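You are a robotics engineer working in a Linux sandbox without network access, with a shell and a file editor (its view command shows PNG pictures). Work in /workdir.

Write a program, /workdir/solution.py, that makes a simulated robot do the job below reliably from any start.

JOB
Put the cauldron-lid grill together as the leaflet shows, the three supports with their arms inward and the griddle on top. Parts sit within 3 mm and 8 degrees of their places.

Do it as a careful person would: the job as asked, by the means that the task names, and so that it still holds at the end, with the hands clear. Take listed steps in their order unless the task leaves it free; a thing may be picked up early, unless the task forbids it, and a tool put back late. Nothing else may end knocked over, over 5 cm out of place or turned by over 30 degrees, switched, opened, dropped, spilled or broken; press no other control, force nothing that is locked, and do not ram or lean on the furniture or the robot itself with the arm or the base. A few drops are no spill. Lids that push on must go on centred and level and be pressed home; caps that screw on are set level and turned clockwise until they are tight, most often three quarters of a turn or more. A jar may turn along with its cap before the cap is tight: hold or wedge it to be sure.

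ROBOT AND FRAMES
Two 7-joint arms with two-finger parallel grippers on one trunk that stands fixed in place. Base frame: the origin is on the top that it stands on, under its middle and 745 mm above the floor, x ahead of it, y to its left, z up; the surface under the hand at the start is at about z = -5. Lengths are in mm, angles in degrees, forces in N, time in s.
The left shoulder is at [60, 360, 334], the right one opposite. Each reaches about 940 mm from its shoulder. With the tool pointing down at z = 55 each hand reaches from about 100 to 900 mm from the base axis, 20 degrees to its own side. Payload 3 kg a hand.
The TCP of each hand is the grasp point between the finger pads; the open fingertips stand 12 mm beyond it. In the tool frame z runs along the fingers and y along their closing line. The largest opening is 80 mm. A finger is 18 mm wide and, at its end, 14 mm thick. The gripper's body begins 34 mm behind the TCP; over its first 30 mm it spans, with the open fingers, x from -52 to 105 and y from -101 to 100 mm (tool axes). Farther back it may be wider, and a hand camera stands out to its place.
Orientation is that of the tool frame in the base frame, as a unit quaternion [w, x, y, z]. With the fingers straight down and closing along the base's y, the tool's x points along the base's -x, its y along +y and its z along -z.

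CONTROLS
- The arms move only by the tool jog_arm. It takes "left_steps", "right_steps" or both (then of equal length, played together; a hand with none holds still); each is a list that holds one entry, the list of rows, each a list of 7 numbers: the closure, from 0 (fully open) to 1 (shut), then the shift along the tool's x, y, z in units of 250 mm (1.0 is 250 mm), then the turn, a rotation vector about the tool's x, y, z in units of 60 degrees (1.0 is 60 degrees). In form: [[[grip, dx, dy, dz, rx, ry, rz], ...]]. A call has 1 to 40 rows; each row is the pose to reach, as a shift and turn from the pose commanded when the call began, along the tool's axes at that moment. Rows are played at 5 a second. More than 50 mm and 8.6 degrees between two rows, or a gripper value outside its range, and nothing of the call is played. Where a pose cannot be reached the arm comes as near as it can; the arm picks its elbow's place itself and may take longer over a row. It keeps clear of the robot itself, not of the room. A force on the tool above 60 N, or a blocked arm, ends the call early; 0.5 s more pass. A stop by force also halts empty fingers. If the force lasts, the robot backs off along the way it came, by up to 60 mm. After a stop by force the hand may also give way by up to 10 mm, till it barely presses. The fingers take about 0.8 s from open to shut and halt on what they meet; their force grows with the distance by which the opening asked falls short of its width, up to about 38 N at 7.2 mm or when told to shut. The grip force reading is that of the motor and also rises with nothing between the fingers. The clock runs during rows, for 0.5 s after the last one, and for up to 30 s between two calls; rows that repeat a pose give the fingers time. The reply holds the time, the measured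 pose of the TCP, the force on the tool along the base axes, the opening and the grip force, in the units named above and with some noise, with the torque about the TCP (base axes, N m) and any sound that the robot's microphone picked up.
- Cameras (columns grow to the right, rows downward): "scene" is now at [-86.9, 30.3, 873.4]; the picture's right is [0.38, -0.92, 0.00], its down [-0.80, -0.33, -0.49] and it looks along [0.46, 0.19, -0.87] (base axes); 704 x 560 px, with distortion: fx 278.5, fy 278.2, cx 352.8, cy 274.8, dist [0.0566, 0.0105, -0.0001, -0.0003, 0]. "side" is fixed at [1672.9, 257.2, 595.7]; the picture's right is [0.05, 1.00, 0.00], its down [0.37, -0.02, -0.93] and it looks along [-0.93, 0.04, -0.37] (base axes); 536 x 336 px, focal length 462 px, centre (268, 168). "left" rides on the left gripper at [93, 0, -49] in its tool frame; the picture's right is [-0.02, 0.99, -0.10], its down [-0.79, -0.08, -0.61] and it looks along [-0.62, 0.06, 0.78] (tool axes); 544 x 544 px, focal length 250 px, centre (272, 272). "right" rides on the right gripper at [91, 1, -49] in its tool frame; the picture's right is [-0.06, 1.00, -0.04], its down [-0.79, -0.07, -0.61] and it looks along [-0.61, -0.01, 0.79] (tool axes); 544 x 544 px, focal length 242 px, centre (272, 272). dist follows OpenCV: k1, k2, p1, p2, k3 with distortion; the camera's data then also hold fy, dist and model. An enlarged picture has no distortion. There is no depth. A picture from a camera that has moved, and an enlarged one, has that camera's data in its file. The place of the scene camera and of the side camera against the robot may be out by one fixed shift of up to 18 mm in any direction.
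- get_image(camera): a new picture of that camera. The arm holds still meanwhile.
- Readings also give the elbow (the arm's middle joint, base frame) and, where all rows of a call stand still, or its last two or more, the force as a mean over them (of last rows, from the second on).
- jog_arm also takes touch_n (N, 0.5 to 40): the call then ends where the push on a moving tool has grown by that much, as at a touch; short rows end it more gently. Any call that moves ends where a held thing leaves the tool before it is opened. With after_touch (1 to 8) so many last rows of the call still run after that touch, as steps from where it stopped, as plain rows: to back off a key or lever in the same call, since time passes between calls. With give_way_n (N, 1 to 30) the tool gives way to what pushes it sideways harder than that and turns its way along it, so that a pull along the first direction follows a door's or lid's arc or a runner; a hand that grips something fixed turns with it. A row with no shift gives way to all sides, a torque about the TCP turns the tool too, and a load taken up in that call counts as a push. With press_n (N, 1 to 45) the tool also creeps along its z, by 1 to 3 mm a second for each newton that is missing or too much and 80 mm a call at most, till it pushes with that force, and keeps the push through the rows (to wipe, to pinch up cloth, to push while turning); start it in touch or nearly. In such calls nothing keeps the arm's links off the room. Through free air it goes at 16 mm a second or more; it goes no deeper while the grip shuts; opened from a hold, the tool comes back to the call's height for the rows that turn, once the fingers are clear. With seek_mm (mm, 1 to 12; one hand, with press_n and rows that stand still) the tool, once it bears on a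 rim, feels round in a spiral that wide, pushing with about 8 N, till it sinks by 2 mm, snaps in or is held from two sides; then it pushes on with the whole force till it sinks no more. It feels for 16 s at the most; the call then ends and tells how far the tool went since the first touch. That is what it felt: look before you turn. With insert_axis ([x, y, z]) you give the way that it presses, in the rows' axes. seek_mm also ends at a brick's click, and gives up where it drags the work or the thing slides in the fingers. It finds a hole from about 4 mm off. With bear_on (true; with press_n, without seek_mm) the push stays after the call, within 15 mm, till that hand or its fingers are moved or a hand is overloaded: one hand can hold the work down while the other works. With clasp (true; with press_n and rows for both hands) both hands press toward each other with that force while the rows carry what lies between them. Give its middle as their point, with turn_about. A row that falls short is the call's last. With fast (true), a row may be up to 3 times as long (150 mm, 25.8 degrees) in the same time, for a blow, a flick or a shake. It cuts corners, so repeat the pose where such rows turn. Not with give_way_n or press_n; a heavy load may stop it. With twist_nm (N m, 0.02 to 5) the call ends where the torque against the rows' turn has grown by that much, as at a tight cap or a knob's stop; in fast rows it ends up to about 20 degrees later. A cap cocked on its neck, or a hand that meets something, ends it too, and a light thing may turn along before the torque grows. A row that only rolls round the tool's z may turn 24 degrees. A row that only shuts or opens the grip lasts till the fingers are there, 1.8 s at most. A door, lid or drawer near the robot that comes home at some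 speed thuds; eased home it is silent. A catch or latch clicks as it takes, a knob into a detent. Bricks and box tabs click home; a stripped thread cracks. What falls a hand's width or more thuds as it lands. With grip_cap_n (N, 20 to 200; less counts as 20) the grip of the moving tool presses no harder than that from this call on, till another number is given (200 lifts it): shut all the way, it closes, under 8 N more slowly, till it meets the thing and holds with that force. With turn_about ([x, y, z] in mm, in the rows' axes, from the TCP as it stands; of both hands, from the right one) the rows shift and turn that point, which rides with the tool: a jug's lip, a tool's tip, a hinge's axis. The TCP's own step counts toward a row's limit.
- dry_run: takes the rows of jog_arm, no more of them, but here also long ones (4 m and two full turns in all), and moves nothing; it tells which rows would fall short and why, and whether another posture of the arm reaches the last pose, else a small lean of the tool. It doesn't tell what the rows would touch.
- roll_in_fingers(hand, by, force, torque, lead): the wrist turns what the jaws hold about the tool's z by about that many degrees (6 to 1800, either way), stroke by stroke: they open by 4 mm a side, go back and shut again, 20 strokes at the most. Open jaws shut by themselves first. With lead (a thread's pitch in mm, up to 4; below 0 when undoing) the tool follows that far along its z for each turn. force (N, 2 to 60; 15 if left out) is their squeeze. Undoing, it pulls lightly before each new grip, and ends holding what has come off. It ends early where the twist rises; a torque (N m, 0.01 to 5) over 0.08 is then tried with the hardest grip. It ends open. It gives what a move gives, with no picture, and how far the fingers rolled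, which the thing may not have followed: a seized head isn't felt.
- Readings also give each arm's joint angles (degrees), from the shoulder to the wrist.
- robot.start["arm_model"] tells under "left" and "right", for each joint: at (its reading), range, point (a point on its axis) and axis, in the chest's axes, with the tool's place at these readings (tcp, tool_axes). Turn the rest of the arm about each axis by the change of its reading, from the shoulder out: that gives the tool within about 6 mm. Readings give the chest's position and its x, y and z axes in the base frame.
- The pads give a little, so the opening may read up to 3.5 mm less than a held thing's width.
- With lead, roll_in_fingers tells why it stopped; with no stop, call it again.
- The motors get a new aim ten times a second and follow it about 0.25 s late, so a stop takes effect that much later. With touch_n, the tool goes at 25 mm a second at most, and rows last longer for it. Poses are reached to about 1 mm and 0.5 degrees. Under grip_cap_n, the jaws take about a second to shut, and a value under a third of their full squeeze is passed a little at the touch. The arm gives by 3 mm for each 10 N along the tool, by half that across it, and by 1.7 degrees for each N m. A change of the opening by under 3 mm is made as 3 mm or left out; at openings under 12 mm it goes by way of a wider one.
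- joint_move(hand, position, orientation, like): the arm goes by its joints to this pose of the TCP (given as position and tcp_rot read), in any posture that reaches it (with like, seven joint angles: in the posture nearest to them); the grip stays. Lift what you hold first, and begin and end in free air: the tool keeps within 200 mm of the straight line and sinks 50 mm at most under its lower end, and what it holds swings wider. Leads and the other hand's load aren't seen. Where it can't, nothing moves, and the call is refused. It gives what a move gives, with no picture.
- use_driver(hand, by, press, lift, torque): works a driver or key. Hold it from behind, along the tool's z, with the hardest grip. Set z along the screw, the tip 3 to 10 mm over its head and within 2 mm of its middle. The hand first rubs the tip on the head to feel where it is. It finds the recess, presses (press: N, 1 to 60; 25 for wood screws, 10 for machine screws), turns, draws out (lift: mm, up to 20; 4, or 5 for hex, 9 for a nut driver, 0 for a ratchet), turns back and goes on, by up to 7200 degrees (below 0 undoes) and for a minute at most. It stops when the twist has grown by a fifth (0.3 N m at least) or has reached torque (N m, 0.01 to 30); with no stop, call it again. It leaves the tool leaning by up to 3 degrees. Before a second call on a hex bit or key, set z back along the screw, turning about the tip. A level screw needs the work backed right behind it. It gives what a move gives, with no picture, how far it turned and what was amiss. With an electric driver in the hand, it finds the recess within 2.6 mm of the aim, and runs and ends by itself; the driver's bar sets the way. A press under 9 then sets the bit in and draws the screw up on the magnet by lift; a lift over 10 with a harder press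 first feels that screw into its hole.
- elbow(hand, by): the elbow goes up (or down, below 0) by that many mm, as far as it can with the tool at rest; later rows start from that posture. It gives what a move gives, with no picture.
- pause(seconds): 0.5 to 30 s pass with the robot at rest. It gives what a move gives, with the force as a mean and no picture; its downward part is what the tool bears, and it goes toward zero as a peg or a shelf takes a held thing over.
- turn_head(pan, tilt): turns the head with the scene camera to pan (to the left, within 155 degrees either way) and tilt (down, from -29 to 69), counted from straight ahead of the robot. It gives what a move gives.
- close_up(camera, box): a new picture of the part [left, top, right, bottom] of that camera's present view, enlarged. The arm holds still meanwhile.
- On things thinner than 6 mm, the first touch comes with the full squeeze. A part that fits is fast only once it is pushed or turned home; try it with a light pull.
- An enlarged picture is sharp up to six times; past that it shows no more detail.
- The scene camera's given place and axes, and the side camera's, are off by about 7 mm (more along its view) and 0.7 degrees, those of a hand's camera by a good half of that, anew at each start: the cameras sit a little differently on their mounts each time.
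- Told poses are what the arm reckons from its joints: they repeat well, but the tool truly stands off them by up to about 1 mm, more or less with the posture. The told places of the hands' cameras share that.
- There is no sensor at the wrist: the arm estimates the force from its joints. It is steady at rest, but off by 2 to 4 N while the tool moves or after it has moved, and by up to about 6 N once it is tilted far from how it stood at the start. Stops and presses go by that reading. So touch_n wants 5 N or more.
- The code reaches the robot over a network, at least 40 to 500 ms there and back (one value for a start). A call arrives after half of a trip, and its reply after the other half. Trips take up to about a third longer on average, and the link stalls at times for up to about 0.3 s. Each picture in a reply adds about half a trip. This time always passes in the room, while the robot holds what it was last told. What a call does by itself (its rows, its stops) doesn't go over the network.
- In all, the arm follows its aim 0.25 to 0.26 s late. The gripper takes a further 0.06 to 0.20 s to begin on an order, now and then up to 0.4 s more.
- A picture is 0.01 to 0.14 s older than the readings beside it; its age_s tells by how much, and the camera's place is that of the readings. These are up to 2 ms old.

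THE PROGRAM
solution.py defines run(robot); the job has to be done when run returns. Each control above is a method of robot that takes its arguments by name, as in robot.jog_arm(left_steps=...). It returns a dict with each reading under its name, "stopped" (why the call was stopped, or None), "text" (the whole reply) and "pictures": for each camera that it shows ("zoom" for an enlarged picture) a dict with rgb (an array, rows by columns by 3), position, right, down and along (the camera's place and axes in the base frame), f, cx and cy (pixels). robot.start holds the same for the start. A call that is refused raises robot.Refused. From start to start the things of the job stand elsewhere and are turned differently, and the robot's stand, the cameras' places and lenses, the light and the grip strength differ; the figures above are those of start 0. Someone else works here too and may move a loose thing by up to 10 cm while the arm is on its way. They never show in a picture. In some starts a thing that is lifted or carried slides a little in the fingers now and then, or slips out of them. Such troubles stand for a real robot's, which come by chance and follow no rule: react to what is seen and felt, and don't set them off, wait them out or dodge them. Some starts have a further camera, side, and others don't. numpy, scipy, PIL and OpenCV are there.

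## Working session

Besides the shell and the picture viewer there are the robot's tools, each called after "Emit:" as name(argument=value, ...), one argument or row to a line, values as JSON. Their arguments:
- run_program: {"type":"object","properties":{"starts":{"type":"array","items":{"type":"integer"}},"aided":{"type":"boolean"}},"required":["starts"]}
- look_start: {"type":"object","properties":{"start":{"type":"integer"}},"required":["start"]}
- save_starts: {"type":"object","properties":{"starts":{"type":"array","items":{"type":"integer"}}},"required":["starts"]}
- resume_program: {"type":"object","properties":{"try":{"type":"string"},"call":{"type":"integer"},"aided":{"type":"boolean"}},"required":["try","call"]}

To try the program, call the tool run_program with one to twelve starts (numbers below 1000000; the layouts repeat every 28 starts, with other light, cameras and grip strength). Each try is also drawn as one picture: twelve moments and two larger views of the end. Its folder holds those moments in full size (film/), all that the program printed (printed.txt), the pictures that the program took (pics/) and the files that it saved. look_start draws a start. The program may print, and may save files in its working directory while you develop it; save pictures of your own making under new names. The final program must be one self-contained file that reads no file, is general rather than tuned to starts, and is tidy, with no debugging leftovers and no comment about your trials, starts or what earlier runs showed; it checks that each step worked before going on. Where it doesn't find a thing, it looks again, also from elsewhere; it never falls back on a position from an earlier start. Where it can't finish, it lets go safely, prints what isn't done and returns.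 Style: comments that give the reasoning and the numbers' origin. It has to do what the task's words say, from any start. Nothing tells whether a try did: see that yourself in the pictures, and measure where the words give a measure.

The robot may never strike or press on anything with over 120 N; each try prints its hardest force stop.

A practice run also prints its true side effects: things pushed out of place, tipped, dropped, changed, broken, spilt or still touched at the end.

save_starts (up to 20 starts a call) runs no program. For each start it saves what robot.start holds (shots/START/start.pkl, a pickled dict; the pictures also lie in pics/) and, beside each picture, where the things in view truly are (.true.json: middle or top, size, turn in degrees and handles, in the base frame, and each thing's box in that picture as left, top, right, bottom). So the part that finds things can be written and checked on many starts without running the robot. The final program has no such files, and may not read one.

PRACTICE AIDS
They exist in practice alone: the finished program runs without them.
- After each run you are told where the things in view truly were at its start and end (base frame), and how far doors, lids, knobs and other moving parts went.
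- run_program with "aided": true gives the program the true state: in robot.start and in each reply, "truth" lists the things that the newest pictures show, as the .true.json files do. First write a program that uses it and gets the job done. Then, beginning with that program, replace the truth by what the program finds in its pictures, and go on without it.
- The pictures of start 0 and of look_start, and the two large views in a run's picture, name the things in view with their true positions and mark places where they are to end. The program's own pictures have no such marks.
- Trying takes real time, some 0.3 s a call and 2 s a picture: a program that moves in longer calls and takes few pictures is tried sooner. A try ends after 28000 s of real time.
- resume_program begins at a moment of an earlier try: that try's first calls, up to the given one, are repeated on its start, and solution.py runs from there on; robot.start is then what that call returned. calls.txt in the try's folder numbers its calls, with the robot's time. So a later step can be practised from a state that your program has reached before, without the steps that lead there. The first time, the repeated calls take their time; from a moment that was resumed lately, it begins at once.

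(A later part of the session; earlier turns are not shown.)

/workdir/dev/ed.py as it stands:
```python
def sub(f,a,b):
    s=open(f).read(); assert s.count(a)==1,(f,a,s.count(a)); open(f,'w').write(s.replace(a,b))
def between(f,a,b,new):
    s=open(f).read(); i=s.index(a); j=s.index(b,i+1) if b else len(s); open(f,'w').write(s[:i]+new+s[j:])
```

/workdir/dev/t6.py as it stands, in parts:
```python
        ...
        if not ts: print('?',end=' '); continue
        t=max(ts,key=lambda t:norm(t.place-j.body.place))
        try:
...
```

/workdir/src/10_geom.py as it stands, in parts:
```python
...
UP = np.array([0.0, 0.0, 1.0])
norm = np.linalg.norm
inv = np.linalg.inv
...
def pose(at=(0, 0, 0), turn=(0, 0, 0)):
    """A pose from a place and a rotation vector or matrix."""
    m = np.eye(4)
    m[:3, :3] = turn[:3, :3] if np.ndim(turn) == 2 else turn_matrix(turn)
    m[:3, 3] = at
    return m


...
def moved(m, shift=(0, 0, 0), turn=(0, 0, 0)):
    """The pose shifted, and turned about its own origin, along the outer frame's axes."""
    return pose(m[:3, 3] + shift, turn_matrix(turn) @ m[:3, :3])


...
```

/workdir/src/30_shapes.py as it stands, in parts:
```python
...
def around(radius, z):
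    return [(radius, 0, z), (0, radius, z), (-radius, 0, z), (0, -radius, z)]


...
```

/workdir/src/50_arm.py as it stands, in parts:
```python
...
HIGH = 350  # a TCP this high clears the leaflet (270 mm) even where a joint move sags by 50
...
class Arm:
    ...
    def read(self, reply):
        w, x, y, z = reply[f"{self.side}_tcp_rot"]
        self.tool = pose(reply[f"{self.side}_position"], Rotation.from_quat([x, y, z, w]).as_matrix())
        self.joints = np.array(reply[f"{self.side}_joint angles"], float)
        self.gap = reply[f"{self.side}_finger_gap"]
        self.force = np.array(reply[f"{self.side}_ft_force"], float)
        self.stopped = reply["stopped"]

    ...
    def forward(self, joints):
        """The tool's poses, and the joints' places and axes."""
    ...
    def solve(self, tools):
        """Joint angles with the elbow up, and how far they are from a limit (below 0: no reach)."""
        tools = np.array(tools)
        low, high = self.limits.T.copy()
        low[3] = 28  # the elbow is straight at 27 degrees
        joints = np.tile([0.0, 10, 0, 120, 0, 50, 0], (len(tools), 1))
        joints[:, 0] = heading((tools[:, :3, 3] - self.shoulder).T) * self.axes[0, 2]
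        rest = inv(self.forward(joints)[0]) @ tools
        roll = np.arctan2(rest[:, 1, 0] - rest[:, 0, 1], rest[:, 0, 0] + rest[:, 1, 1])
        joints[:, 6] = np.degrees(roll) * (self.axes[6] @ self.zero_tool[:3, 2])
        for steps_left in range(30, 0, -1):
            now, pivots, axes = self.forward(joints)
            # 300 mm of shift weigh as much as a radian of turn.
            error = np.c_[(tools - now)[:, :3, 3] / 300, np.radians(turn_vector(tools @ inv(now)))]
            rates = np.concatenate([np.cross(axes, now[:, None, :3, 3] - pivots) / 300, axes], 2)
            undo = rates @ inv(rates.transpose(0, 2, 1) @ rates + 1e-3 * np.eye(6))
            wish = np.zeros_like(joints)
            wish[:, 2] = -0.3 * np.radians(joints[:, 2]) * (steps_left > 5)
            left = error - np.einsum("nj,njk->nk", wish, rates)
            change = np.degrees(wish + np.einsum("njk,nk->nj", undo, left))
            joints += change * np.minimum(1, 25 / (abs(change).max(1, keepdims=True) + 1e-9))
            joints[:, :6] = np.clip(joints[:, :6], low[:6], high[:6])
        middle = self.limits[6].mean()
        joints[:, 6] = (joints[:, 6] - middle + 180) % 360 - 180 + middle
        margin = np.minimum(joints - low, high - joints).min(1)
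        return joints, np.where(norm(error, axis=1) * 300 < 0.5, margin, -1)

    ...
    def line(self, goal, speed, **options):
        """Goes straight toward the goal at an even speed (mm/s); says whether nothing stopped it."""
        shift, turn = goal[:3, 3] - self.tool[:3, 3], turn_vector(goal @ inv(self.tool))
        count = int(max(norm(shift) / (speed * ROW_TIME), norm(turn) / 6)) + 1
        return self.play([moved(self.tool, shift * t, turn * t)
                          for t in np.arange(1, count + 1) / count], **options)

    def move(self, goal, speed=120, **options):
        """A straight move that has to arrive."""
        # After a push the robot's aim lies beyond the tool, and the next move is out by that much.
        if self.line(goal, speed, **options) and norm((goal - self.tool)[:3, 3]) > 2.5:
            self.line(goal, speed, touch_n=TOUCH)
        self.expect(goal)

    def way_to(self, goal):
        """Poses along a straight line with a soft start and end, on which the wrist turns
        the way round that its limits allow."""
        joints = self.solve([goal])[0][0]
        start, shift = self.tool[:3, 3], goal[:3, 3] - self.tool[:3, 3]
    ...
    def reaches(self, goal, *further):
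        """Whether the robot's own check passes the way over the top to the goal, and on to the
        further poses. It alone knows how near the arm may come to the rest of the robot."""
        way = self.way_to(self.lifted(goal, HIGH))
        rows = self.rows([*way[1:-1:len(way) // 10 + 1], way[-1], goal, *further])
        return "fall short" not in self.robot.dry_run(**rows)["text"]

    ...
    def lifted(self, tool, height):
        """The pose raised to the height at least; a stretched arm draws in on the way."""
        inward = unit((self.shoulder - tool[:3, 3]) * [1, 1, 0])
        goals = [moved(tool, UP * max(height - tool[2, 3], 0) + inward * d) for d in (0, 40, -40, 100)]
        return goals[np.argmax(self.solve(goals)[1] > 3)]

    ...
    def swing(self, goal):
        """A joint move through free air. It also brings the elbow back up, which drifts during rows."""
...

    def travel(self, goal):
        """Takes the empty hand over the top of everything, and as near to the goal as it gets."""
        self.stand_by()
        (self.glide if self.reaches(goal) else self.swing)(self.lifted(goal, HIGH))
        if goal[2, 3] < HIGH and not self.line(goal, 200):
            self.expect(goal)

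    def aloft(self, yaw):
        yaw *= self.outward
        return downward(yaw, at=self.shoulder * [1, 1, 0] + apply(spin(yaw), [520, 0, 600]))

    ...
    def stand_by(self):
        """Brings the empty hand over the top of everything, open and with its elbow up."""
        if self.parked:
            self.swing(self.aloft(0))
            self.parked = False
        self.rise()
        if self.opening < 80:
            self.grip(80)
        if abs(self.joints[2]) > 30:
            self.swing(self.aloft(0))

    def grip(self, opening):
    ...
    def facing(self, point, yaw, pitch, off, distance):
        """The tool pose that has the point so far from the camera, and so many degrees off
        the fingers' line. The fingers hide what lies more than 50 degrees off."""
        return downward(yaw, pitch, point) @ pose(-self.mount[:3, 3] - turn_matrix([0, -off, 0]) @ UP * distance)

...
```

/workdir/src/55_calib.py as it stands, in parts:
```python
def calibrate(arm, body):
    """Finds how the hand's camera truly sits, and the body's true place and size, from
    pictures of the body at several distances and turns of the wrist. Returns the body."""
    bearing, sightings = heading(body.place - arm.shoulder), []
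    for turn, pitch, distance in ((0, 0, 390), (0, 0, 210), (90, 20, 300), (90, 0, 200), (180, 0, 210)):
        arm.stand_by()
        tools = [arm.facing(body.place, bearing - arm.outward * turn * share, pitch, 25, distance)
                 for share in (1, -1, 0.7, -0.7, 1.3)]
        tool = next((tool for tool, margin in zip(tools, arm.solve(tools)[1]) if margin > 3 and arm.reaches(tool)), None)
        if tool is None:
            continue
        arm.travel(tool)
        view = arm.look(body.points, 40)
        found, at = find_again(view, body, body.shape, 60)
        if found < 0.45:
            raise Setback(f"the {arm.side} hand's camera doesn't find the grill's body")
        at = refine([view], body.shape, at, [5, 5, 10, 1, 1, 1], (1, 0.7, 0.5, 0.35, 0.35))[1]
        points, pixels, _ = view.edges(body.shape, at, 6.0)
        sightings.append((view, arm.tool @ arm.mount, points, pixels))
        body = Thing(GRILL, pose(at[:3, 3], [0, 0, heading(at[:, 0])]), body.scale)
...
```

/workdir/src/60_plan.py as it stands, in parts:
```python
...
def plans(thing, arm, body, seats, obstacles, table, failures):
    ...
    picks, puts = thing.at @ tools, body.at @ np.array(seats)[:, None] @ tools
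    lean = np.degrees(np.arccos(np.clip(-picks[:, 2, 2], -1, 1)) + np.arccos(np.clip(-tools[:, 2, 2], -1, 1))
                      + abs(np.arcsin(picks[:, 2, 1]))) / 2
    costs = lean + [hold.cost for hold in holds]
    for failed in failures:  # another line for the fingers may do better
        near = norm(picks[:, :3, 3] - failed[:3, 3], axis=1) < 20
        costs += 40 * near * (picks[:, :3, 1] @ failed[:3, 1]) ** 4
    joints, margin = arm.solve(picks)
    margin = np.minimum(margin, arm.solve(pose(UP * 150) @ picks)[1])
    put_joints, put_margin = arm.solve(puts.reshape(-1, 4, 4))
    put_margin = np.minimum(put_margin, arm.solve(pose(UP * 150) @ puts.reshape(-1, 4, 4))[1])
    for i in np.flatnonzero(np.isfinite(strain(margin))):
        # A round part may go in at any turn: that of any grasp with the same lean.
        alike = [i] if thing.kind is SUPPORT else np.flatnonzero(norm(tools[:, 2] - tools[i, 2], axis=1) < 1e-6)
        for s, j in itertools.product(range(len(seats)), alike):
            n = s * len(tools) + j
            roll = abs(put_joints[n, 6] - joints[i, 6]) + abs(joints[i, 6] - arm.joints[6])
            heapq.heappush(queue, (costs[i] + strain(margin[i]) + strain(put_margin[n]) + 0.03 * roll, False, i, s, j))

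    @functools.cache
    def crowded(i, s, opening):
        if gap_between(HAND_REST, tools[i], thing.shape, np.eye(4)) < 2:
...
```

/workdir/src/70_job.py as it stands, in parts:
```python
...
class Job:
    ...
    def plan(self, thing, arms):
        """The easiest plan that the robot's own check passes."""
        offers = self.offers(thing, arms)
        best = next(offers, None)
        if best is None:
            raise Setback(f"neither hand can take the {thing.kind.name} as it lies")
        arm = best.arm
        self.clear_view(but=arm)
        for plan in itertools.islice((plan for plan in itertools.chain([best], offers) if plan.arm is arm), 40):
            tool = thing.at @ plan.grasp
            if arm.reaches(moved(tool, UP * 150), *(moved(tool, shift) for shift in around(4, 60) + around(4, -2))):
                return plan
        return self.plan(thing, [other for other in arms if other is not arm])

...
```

```bash
cd /workdir && cat > /tmp/e.py <<'EOF'
exec(open('/workdir/dev/ed.py').read())
f='src/50_arm.py'
sub(f,'''        rest = inv(self.forward(joints)[0]) @ tools
''','''        swivel = 1.3 * np.clip(joints[:, 0] - 60, 0, 35)  # reaching across, the elbow gives way to the mast
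        rest = inv(self.forward(joints)[0]) @ tools
''')
sub(f,'''wish[:, 2] = -0.3 * np.radians(joints[:, 2]) * (steps_left > 5)''','''wish[:, 2] = 0.3 * np.radians(swivel - joints[:, 2]) * (steps_left > 5)''')
between(f,'    def travel(','    def aloft(','''    def travel(self, goal):
        """Takes the empty hand over the top of everything, and as near to the goal as it gets."""
        self.stand_by()
        # Close to the rest of the robot the posture matters, so there it keeps the one that was checked.
        cramped = max(goal[0, 3], self.tool[0, 3]) < 280 and self.reaches(goal)
        (self.glide if cramped else self.swing)(self.lifted(goal, HIGH))
        if not self.line(goal, 200):
            self.expect(goal)

''')
sub(f,'''        if abs(self.joints[2]) > 30:
            self.swing(self.aloft(0))
''','')
sub(f,'"""Brings the empty hand over the top of everything, open and with its elbow up."""','"""Brings the empty hand over the top of everything, and opens it."""')
sub(f,'''                break
        self.expect(goal)

    def expect(self, goal):
        miss = inv(goal) @ self.tool
        if self.stopped or norm(miss[:3, 3]) > 4 or''','''                break
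        self.expect(goal, 12)  # the arm is still settling

    def expect(self, goal, within=4):
        miss = inv(goal) @ self.tool
        if self.stopped or norm(miss[:3, 3]) > within or''')
sub(f,'for d in (0, 40, -40, 100)]','for d in (0, 40, -40, 100, -100)]')
f='src/55_calib.py'
between(f,'        arm.stand_by()','        arm.travel(tool)','''        # The same look may also be had with the wrist turned otherwise, or with the elbow less bent.
        tools = [pose(body.place, UP * bearing) @ pose(turn=[0, lean, 0])
                 @ arm.facing(np.zeros(3), -arm.outward * turn * share, pitch, 25, distance)
                 for lean in (0, 15, 30) for share in (1, -1, 0.7, -0.7)]
        arm.stand_by()
        tool = next(filter(arm.reaches, itertools.compress(tools, arm.solve(tools)[1] > 8)), None)
        if tool is None:
            continue
''')
f='src/60_plan.py'
sub(f,'''    margin = np.minimum(margin, arm.solve(pose(UP * 150) @ picks)[1])
    put_joints, put_margin = arm.solve(puts.reshape(-1, 4, 4))
    put_margin = np.minimum(put_margin, arm.solve(pose(UP * 150) @ puts.reshape(-1, 4, 4))[1])
''','''    put_joints, put_margin = arm.solve(puts.reshape(-1, 4, 4))
    for above in (pose(UP * 75), pose(UP * 150)):
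        margin = np.minimum(margin, arm.solve(above @ picks)[1])
        put_margin = np.minimum(put_margin, arm.solve(above @ puts.reshape(-1, 4, 4))[1])
''')
f='src/70_job.py'
sub(f,'''            tool = thing.at @ plan.grasp
            if arm.reaches(moved(tool, UP * 150), *(moved(tool, shift) for shift in around(4, 60) + around(4, -2))):
''','''            if all(arm.reaches(*(moved(at @ plan.grasp, shift) for shift in (UP * 150, *around(4, 60), *around(4, -2))))
                   for at in (thing.at, self.body.at @ plan.seat)):
''')
EOF
python3 /tmp/e.py; dev/build.sh dev; sed -i 's/t=max(ts,key=lambda t:norm(t.place-j.body.place))/t=min(ts,key=lambda t:j.prospect(t)[0]) if len(ts)>1 else ts[0]/' dev/t6.py
export OMP_NUM_THREADS=1 OPENBLAS_NUM_THREADS=1; (timeout 560 python3 dev/t6.py 26 0 2 4 6 8 10 12 14 16 18 20 22 24 > /tmp/o1 2>&1 & timeout 560 python3 dev/t6.py 1 3 5 7 9 11 13 15 17 19 21 23 25 27 > /tmp/o2 2>&1; wait; cat /tmp/o1 /tmp/o2 | sed 's/ v[0-9/]*//g')
```

```text
26:  pan l c9 p-0; head l c20 p-10; ring r c47 p35;  cap r c47 p35; port l c38 p20; port l c43 p20; port l c57 p28; ddle r c39 p35; 11s
0:  pan r c7 p-0; head l c10 p-0; ring l c10 p-0;  cap l c9 p-0; port r c32 p-0; port r c35 p-0; port r c14 p-0; ddle l c4 p-0; 10s
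2:  pan l c7 p-0; head r c7 p-0; ring l c31 p20;  cap l c5 p-0; port r c35 p-0; port r c40 p-0; port r c11 p-0; ddle l c1 p-0; 10s
4:  pan l c6 p-0; head r c4 p-0; ring r c5 p-0;  cap r c6 p-0; port r c43 p-0; port r c11 p-0; port l c14 p-0; ddle r c39 p35; 10s
6:  pan l c6 p-0; head l c7 p-0; ring l c164 p35;  cap l c12 p-0; port r c28 p-0; port l c40 p20; port r c8 p-0; ddle l c11 p-10; 12s
8:  pan r c21 p10; head r c4 p-0; ring l c8 p-0;  cap l c5 p-0; port r c18 p-0; port r c39 p-0; port r c23 p-10; ddle l c1 p-0; 11s
10:  pan l c15 p-0; head l c5 p-0; ring r c34 p20;  cap r c33 p20; port r c27 p-0; port l c37 p20; port r c37 p28; ddle r c26 p20; 14s
12:  pan l c7 p-0; head r c29 p20; ring r c31 p20;  cap r c30 p20; port l c43 p20; port l c47 p20; port r c46 p35; ddle r c23 p20; 14s
14:  pan l c10 p-0; head l c22 p10; ring r c27 p10;  cap r c24 p10; port r c30 p-0; port l c43 p20; port r c32 p20; ddle r c18 p10; 12s
16:  pan l c15 p-0; head l c13 p-0; ring l c14 p-0;  cap l c12 p-0; port r c45 p20; port r c13 p-0; port r c82 p-0 X; ddle l c6 p-0; 12s
18:  pan l c6 p-0; head l c4 p-0; ring r c5 p-0;  cap l c9 p-0; port r c19 p-0; port r c42 p-0; port r c32 p20; ddle l c1 p-0; 10s
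20:  pan r c7 p-0; head r c7 p-0; ring l c14 p-0;  cap l c16 p10; port r c29 p-0; port r c46 p-0; port r c34 p-0; ddle l c8 p-0; 11s
22:  pan l c5 p-0; head r c4 p-0; ring r c5 p-0;  cap r c18 p-0; port l c41 p-0; port l c78 p20; port l c106 p20 X; ddle l c2 p-0; 11s
24:  pan l c17 p-0; head l c6 p-0; ring l c9 p-0;  cap l c5 p-0; port r c39 p-0; port r c41 p-0; port r c10 p-0; ddle l c1 p-0; 12s
1:  pan l c11 p-0; head l c4 p-0; ring l c5 p-0;  cap l c9 p-0; port r c38 p20; port r c49 p28; port r c93 p-0 X; ddle l c1 p-0; 13s
3:  pan l c6 p-0; head r c8 p-0; ring l c10 p-0;  cap l c6 p-0; port r c36 p-0; port r c32 p-0; port r c11 p-0; ddle l c1 p-0; 13s
5:  pan l c9 p-0; head l c8 p-0; ring l c9 p-0;  cap l c7 p-0; port r c19 p-0; port r c36 p20; port r c90 p-0 X; ddle l c4 p-0; 11s
7:  pan l c6 p-0; head r c25 p20; ring r c24 p10;  cap r c24 p10; port l c22 p-0; port l c38 p20; port r c24 p20; ddle r c18 p10; 14s
9:  pan l c17 p-0; head r c6 p-0; ring r c5 p-0;  cap r c5 p-0; port r c15 p-0; port r c35 p-0; port r c29 p-10; ddle r c2 p-0; 12s
11:  pan l c6 p-0; head r c6 p-0; ring r c7 p-0;  cap r c6 p-0; port r c16 p-0; port l c36 p20; port r c5 p-0; ddle r c23 p-20; 12s
13:  pan r c6 p-0; head r c6 p-0; ring l c6 p-0;  cap l c5 p-0; port r c17 p-0; port r c34 p20; port r c92 p-0 X; ddle l c2 p-0; 10s
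15:  pan l c7 p-0; head r c12 p-0; ring l c7 p-0;  cap l c6 p-0; port r c38 p-0; port r c61 p20; port r c87 p-0 X; ddle l c2 p-0; 13s
17:  pan l c6 p-0; head l c9 p-0; ring l c6 p-0;  cap l c29 p20; port r c19 p-0; port r c37 p-0; port r c9 p-0; ddle l c2 p-0; 10s
19:  pan r c8 p-0; head l c6 p-0; ring l c5 p-0;  cap l c45 p28; port r c27 p-0; port r c42 p-0; port r c10 p-0; ddle l c2 p-0; 11s
21:  pan l c6 p-0; head r c8 p-0; ring l c5 p-0;  cap l c5 p-0; port r c24 p-0; port r c38 p20; port r c87 p-0 X; ddle l c1 p-0; 13s
23:  pan l c6 p-0; head l c6 p-0; ring l c10 p-0;  cap l c7 p-0; port r c22 p-0; port r c38 p-0; port r c10 p-0; ddle l c1 p-0; 11s
25:  pan r c6 p-0; head r c19 p-10; ring r c23 p10;  cap l c27 p20; port r c35 p-0; port r c60 p-10; port r c155 p35 X; ddle l c22 p20; 13s
27:  pan r c5 p-0; head l c7 p-0; ring l c7 p-0;  cap l c5 p-0; port r c37 p-0; port r c24 p-0; port r c10 p-0; ddle l c1 p-0; 11s
```

```bash
cd /workdir && ls -la src dev && cat dev/build.sh && wc -l src/*.py
```

```text
dev:
total 1748
drwxr-xr-x 3 agent agent    4096 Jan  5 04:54 .
drwxr-xr-x 8 agent agent    4096 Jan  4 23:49 ..
-rw-r--r-- 1 agent agent    4273 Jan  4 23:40 base.py
-rwxr-xr-x 1 agent agent     157 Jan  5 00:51 build.sh
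-rw-r--r-- 1 agent agent     457 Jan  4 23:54 cal0.pkl
-rw-r--r-- 1 agent agent     241 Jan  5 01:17 ed.py
-rw-r--r-- 1 agent agent     435 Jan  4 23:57 g5.py
-rw-r--r-- 1 agent agent    2111 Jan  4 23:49 geo0.py
-rw-r--r-- 1 agent agent    3987 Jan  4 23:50 geo1.py
-rw-r--r-- 1 agent agent    2563 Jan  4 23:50 geo2.py
-rw-r--r-- 1 agent agent    2945 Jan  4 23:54 geo3.py
-rw-r--r-- 1 agent agent    1624 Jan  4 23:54 geo4.py
-rw-r--r-- 1 agent agent     774 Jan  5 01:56 gm.py
-rw-r--r-- 1 agent agent    5596 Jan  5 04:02 hooks.py
-rw-r--r-- 1 agent agent    2102 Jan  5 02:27 lib.py
-rw-r--r-- 1 agent agent 1600617 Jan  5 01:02 m.png
-rw-r--r-- 1 agent agent     640 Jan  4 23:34 mont.py
-rw-r--r-- 1 agent agent     339 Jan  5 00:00 run_collect.py
-rw-r--r-- 1 agent agent     970 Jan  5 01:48 run_x.py
-rwxr-xr-x 1 agent agent     288 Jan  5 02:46 show.sh
drwxr-xr-x 2 agent agent    4096 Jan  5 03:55 src_ctx4
-rw-r--r-- 1 agent agent     779 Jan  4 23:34 summ.py
-rw-r--r-- 1 agent agent   36765 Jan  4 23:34 summ.txt
-rw-r--r-- 1 agent agent     739 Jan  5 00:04 t1.py
-rw-r--r-- 1 agent agent     669 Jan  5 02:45 t10.py
-rw-r--r-- 1 agent agent     897 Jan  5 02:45 t11.py
-rw-r--r-- 1 agent agent    1273 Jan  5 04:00 t12.py
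-rw-r--r-- 1 agent agent    1185 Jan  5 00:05 t2.py
-rw-r--r-- 1 agent agent    1407 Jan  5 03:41 t3.py
-rw-r--r-- 1 agent agent     684 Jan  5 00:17 t4.py
-rw-r--r-- 1 agent agent     602 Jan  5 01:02 t5.py
-rw-r--r-- 1 agent agent    2144 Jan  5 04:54 t6.py
-rw-r--r-- 1 agent agent     506 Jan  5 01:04 t7.py
-rw-r--r-- 1 agent agent    1446 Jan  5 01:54 t8.py
-rw-r--r-- 1 agent agent     520 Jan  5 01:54 t9.py
-rw-r--r-- 1 agent agent     626 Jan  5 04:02 x_drop.py
-rw-r--r-- 1 agent agent     183 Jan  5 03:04 x_lean.py

src:
total 104
drwxr-xr-x 2 agent agent  4096 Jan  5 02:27 .
drwxr-xr-x 8 agent agent  4096 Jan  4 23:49 ..
-rw-r--r-- 1 agent agent  1779 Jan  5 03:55 10_geom.py
-rw-r--r-- 1 agent agent  5600 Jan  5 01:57 20_solid.py
-rw-r--r-- 1 agent agent  6990 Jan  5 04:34 30_shapes.py
-rw-r--r-- 1 agent agent 10056 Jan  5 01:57 40_vision.py
-rw-r--r-- 1 agent agent  9553 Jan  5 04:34 45_find.py
-rw-r--r-- 1 agent agent 13919 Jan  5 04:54 50_arm.py
-rw-r--r-- 1 agent agent  2223 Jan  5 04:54 55_calib.py
-rw-r--r-- 1 agent agent  6647 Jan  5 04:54 60_plan.py
-rw-r--r-- 1 agent agent  2892 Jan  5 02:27 65_load.py
-rw-r--r-- 1 agent agent 16821 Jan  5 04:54 70_job.py
#!/bin/bash
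cd /workdir; cat src/*.py > solution.py
[ "$1" = dev ] && cat dev/hooks.py >> solution.py
python3 -c "exec(open('/workdir/solution.py').read())"
   70 src/10_geom.py
  136 src/20_solid.py
  144 src/30_shapes.py
  195 src/40_vision.py
  211 src/45_find.py
  270 src/50_arm.py
   36 src/55_calib.py
  128 src/60_plan.py
   67 src/65_load.py
  339 src/70_job.py
 1596 total
```

```bash
cd /workdir && cat src/10_geom.py src/20_solid.py src/30_shapes.py
```

```text
import contextlib
import functools
import heapq
import itertools
import math
from dataclasses import dataclass, replace

import cv2
import numpy as np
from scipy.optimize import least_squares
from scipy.spatial import ConvexHull
from scipy.spatial.transform import Rotation

# ------------------------------------------------------------------ frames
# Poses are 4 x 4 matrices; lengths are in mm and angles in degrees.

UP = np.array([0.0, 0.0, 1.0])
norm = np.linalg.norm
inv = np.linalg.inv


def unit(v):
    v = np.asarray(v, float)
    return v / np.maximum(norm(v, axis=-1, keepdims=True), 1e-9)


def turn_matrix(v):
    return Rotation.from_rotvec(np.asarray(v, float), degrees=True).as_matrix()


def turn_vector(m):
    return Rotation.from_matrix(m[..., :3, :3]).as_rotvec(degrees=True)


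def pose(at=(0, 0, 0), turn=(0, 0, 0)):
    """A pose from a place and a rotation vector or matrix."""
    m = np.eye(4)
    m[:3, :3] = turn[:3, :3] if np.ndim(turn) == 2 else turn_matrix(turn)
    m[:3, 3] = at
    return m


def spin(angle):
    return pose(turn=[0, 0, angle])


def apply(m, points):
    return np.asarray(points) @ m[:3, :3].T + m[:3, 3]


def moved(m, shift=(0, 0, 0), turn=(0, 0, 0)):
    """The pose shifted, and turned about its own origin, along the outer frame's axes."""
    return pose(m[:3, 3] + shift, turn_matrix(turn) @ m[:3, :3])


def heading(v):
    return np.degrees(np.arctan2(v[1], v[0]))


def angle_between(a, b):
    return np.degrees(np.arccos(np.clip(unit(a) @ unit(b), -1, 1)))


def spread(a, b, step):
    """Points about a step apart between a and b, clear of both ends."""
    a, b = np.asarray(a, float), np.asarray(b, float)
    n = max(1, round(norm(b - a) / step))
    return a + np.outer((np.arange(n) + 0.5) / n, b - a)


# ------------------------------------------------------------------ solids
# Each solid tells its edges as seen from an eye (points and their directions),
# which points it hides from that eye, and how far points are from its surface.

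class Lathe:
    """A closed profile of (radius, height) corners, turned about z."""

    def __init__(self, profile, creases):
        self.a = np.array(profile, float)
        self.b = np.roll(self.a, -1, 0)
        self.creases = creases  # the corners that show as circles
        self.shows = True

    @functools.cache
    def circles(self, step):
        found = []
        for r, z in self.a[list(self.creases)]:
            t = np.linspace(0, 2 * np.pi, int(np.clip(2 * np.pi * r / step, 16, 160)), False)
            c, s = np.cos(t), np.sin(t)
            found.append(np.c_[r * c, r * s, z + 0 * t, -s, c, 0 * t])
        return np.vstack(found)

    def edges(self, eye, step):
        found = [self.circles(step)]
        away = np.hypot(*eye[:2])
        for (r, z0), (r1, z1) in zip(self.a, self.b):
            if r == r1 and z1 > z0 + 3 and r < away:  # an outer wall has two outlines
                for side in (-1, 1):
                    t = np.arctan2(eye[1], eye[0]) + side * np.arccos(r / away)
                    x, y = r * np.cos(t), r * np.sin(t)
                    found.append(spread([x, y, z0, *UP], [x, y, z1, *UP], step))
        return np.vstack(found)

    def hides(self, eye, points):
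        ray = unit(eye - points)
        rise = np.where(abs(ray[:, 2:]) < 1e-4, 1e-4, ray[:, 2:])
        (r, z), (dr, dz) = self.a.T, (self.b - self.a).T
        # The ray meets a profile side at the fraction u of it: a quadratic in u.
        t0, dt = (z - points[:, 2:]) / rise, dz / rise
        x, y = points[:, :1] + t0 * ray[:, :1], points[:, 1:2] + t0 * ray[:, 1:2]
        dx, dy = dt * ray[:, :1], dt * ray[:, 1:2]
        a, b, c = dx * dx + dy * dy - dr * dr + 1e-12, x * dx + y * dy - r * dr, x * x + y * y - r * r
        root = b * b - a * c
        hidden = np.zeros(len(points), bool)
        for sign in (-1, 1):
            u = (sign * np.sqrt(abs(root)) - b) / a
            hidden |= ((root > 0) & (u >= 0) & (u <= 1) & (t0 + u * dt > 0.4)).any(1)
        return hidden

    def distance(self, points):
        p = np.c_[np.hypot(points[:, 0], points[:, 1]), points[:, 2]][:, None] - self.a
        side = self.b - self.a
        u = np.clip((p * side).sum(2) / (side * side).sum(1), 0, 1)
        level = p[..., 1] / (side[:, 1] + 1e-9)
        inside = ((level >= 0) & (level < 1) & (level * side[:, 0] > p[..., 0])).sum(1) % 2
        return norm(p - u[..., None] * side, axis=2).min(1) * (1 - 2 * inside)


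class Block:
    """A convex outline of (x, z) corners with a width along y, put at a pose."""

    def __init__(self, outline, width, at=np.eye(4), shows=True):
        near, far = (apply(at, [(x, y, z) for x, z in outline]) for y in (-width / 2, width / 2))
        self.lines = [*zip(near, np.roll(near, 1, 0)), *zip(far, np.roll(far, 1, 0)), *zip(near, far)]
        self.shows = shows
        self.faces = np.unique(ConvexHull(np.vstack([near, far])).equations.round(6), axis=0)

    def edges(self, eye, step):
        return line_edges(self, step)

    def hides(self, eye, points):
        out = points @ self.faces[:, :3].T + self.faces[:, 3] + 0.03
        rate = unit(eye - points) @ self.faces[:, :3].T + 1e-9
        t = -out / rate
        return np.where(rate < 0, t, 0).max(1) < np.where(rate > 0, t, 1e9).min(1)

    def distance(self, points):
        out = points @ self.faces[:, :3].T + self.faces[:, 3]
        return out.max(1)


class Cover:
    """A shape at a pose that hides edges but shows none itself."""

    def __init__(self, shape, at):
        self.shape, self.back, self.shows = shape, inv(at), False

    def hides(self, eye, points):
        return self.shape.hides(apply(self.back, eye), apply(self.back, points))


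def box(x0, x1, z0, z1):
    return [(x0, z0), (x1, z0), (x1, z1), (x0, z1)]


@functools.cache
def line_edges(owner, step):
    found = [spread([*a, *unit(b - a)], [*b, *unit(b - a)], max(step, norm(b - a) / 40))
             for a, b in owner.lines]
    return np.vstack([np.zeros((0, 6)), *found])


class Shape:
    """Solids, and further straight lines that show on them, all at one scale."""

    def __init__(self, solids, lines=(), scale=1.0):
        self.solids, self.lines, self.scale = solids, lines, scale

    @functools.lru_cache(maxsize=64)
    def scaled(self, scale):
        return Shape(self.solids, self.lines, scale)

    def edges(self, eye, step):
        found = np.vstack([line_edges(self, step),
                           *(s.edges(eye / self.scale, step) for s in self.solids if s.shows)])
        found[:, :3] *= self.scale
        return found

    def points(self):
        """Points along all edges, for telling extent and collisions."""
        return self.scale * np.vstack([s.edges(np.array([1e4, 0, 0]), 6.0) for s in self.solids])[:, :3]

    def hides(self, eye, points):
        return np.any([s.hides(eye / self.scale, points / self.scale) for s in self.solids], 0)

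    def distance(self, points):
        return self.scale * np.min([s.distance(points / self.scale) for s in self.solids], 0)


def gap_between(shape, at, other, other_at):
    """About the least distance between two shapes; below 0 where they overlap."""
    return min(shape.distance(apply(inv(at) @ other_at, other.points)).min(),
               other.distance(apply(inv(other_at) @ at, shape.points)).min())


# ------------------------------------------------------------------ the grill and the hand
# The figures are measured from close pictures, for a grill whose deck is 200 mm wide.
# Grills differ in size by one common factor, which the program measures first.
# Each part's origin is the middle of its foot; the body's is the middle of its deck.

def square(half, z, at=np.eye(4)):
    corners = apply(at, [(x, y, z) for x, y in box(-half, half, -half, half)])
    return list(zip(corners, np.roll(corners, 1, 0)))


TABLE_GUESS = -5.0  # good to 10 mm; enough to aim the first close pictures
DECK_HEIGHT = 50.0  # over the table
BOARD_HEIGHT = 10.0  # the boards that the parts are laid out on
BOARDS_REACH = 430.0  # from the body's middle to their far corners
SOCKETS = [spin(90 + 120 * i) @ pose([88, 0, 0]) for i in range(3)]  # x points outward
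DECK = Shape([Block(box(-99.7, 99.7, -44.5, -2.6), 199.4, shows=False)],
             square(99.7, -2.6))  # its outline lies at the foot of a bevel
BODY = Shape(
    DECK.solids + [Block(box(-9.4, 9.4, 0, 15.8), 18.8, at) for at in SOCKETS]
    + [Lathe([(0, 0), (13.9, 0), (13.9, 13.8), (12, 16), (7.9, 16), (7.9, 35.6), (6.8, 37), (0, 37)], range(1, 7))],
    DECK.lines + [line for at in SOCKETS for line in square(5.5, 15.8, at)])


# Loose colour tests on log(R, G, B). They only spare the search hopeless places.

def red(c):
    return c[..., 0] - c[..., 1] > 0.3


def brass(c):
    return c[..., 1] - c[..., 2] > 0.5


def grey(c):
    return (c[..., 1] - c[..., 2] < 0.45) & (c[..., 0] - c[..., 1] < 0.5)


def black(c):
    return grey(c) & (c.mean(-1) < np.log(105))


def pale(c):
    return grey(c) & (c.mean(-1) > np.log(100))


def around(radius, z):
    return [(radius, 0, z), (0, radius, z), (-radius, 0, z), (0, -radius, z)]


@dataclass(eq=False)
class Hold:
    """A way to take a part."""
    width: float  # between the fingers
    point: tuple  # where the pads' middles go
    ledge: float = 0  # the fingertips have to stay so far above the part's underside
    spins: tuple = tuple(range(0, 360, 15))  # the tool's turns about the part's axis
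    pitches: tuple = (0, 10, -10, 20, -20, 28, -28, 35, -35, 42, -42)  # its leans from that axis
    cost: float = 0  # for the planner, in degrees of the tool's lean


@dataclass(eq=False)
class Kind:
    name: str
    shape: Shape
    tint: object  # its colour test
    probes: list  # points inside it, where that colour has to show
    seat: float = 0  # the height of its foot over the deck, once it is in place
    lead: float = 0  # how far it goes down from meeting its pin or socket to its seat
    holds: tuple = ()


GRILL = Kind("grill body", BODY, red, [(x, y, -5) for x, y in box(-82, 82, -82, 82)])
PAN = Kind(  # too wide for the jaws, so it is taken by the collar round its hole
    "drip pan",
    Shape([Lathe([(14.6, 0), (72, 0), (72, 22), (68.9, 22), (68.9, 4), (17.9, 4), (17.9, 12), (14.6, 12)],
                 (0, 1, 2, 3, 6, 7))]),
    grey, around(44, 3), seat=0, lead=37, holds=(Hold(36, (0, 0, 8), ledge=4),))
HEAD = Kind(
    "burner head",
    Shape([Lathe([(0, 0), (26.9, 0), (26.9, 30.1), (6, 30.1), (6, 49.2), (0, 50)], range(1, 5))]),
    grey, around(14, 29), seat=16, lead=21, holds=(Hold(54, (0, 0, 21)),))
RING = Kind(
    "flame ring",
    Shape([Lathe([(6.5, 0), (27, 0), (27, 13), (6.5, 13)], range(4))]),
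    brass, around(17, 12), seat=46.1, lead=20, holds=(Hold(54, (0, 0, 7)),))
CAP = Kind(
    "burner cap",
    Shape([Lathe([(0, 0), (28.5, 0), (28.5, 11), (0, 13.2)], (1, 2))]),
    black, around(17, 6), seat=59.1, lead=7, holds=(Hold(57, (0, 0, 6)),))
SUPPORT = Kind(  # post, arm (along -x), lip and peg
    "lid support",
    Shape([Block(box(-7.1, 7.5, 20, 87.5), 12),
           Block([(-7.1, 87.5), (-36.5, 87.5), (-36.5, 81), (-7.1, 68)], 12),
           Block([(7.5, 87.5), (7.5, 97.7), (2.6, 91.8), (2.6, 87.5)], 12),
           Block(box(-5, 5, 0.3, 20), 10)]),
    black, [(0, 0, 30), (0, 0, 55), (0, 0, 80), (-22, 0, 82)], seat=0, lead=16,
    holds=(Hold(12, (0, 0, 67.5), spins=(0, 180)),  # by its cheeks, as deep as the palm allows
           Hold(44, (-14.5, 0, 83), spins=(90, 270), cost=50),  # from its back to its arm's small tip
           *(Hold(width, (0, 0, 45), spins=spins, pitches=(55, -55, 65, -65, 75, -75, 85, -85), cost=30)
             for width, spins in ((12, (0, 180)), (14.6, (90, 270))))))  # by its post, if it lies flat
PEGLESS = Shape(SUPPORT.shape.solids[:3])  # what shows of a support in its holder or socket
GRIDDLE = Kind(  # taken by its knob; it goes down between the supports' lips
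    "griddle",
    Shape([Lathe([(0, 0), (89, 0), (89, 5.6), (70, 12.8), (50, 19.2), (30, 23), (10.6, 25.2),
                  (10.6, 36.5), (13.8, 36.5), (13.8, 51.4), (0, 52)], (1, 2, 3, 4, 9))]),
    black, around(58, 8), seat=87.5, lead=10.5, holds=(Hold(28, (0, 0, 43)),))

LEAFLET = Kind(  # a sloping card on a stand; its origin is the middle of its lower edge
    "leaflet",
    Shape([Block([(0, 0), (186, 0), (148, 256)], 405, shows=False)],
          square(1, 0, pose([74, 0, 128], [0, -60, 0]) @ np.diag([148, 202.5, 1, 1]))),
    pale, [(0.578 * z, y, z) for z in (8, 70) for y in (-190, -70, 60, 190)])
LEAFLET_FOOT = Shape(LEAFLET.shape.solids, list(itertools.pairwise(  # its top is often out of sight
    np.array([[50, -202.5, 87], [0, -202.5, 0], [0, 202.5, 0], [50, 202.5, 87]]))))

# The leaflet's steps 2 to 7 (step 1 is the body itself).
STEPS = [PAN, HEAD, RING, CAP, SUPPORT, SUPPORT, SUPPORT, GRIDDLE]
WIDE = (PAN, GRIDDLE)  # in the hand, these hide the body from the hand's camera

# The hand in its tool frame, from the robot's data and from side views of it.
FINGERTIP = [(-10.5, -6.5), (10.5, -6.5), (10, 9), (6.5, 12), (-6.5, 12), (-10, 9)]
PAD_MIDDLE = 3.0  # beyond the TCP
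PALM = Shape([Block([(-16, -34), (16, -34), (21, -42), (21, -110), (-21, -110), (-21, -42)], 203)])
HAND_REST = Shape([*PALM.solids,
                   Block(box(-53, -21, -82, -42), 38),  # the box at its back
                   Block([(21, -100), (21, -80), (92, -42), (106, -42), (118, -72), (95, -90)], 50),
                   Lathe([(0, -290), (46, -290), (46, -148), (90, -148), (90, -108), (0, -108)], (1, 3, 4))])
FOREARM_RADIUS = 62  # with 7 mm to spare
MAST = Shape([Lathe([(0, 0), (50, 0), (50, 90), (0, 90)], (1, 2)),  # the scene camera's, facing ahead
              Block(box(-112, 70, 90, 118), 56),
              Block([(-28, 118), (12, 118), (-140, 800), (-180, 800)], 36)])
ARM_BASE = Shape([Lathe([(0, 0), (100, 0), (70, 140), (70, 230), (100, 280), (100, 410), (0, 410)], range(1, 6))])


@functools.lru_cache(maxsize=64)
def fingers(opening):
    shank = [(5, -6.5), (14.5, -6.5), (25, -22), (25, -34), (9, -34)]
    solids = []
    for side in (0, 180):
        solids += [Block(FINGERTIP, 13.5, spin(side) @ pose([0, opening / 2 + 6.75, 0])),
                   Block(shank, 22, spin(side + 90) @ pose([opening / 2, 0, 0]))]
    return Shape(solids)
```

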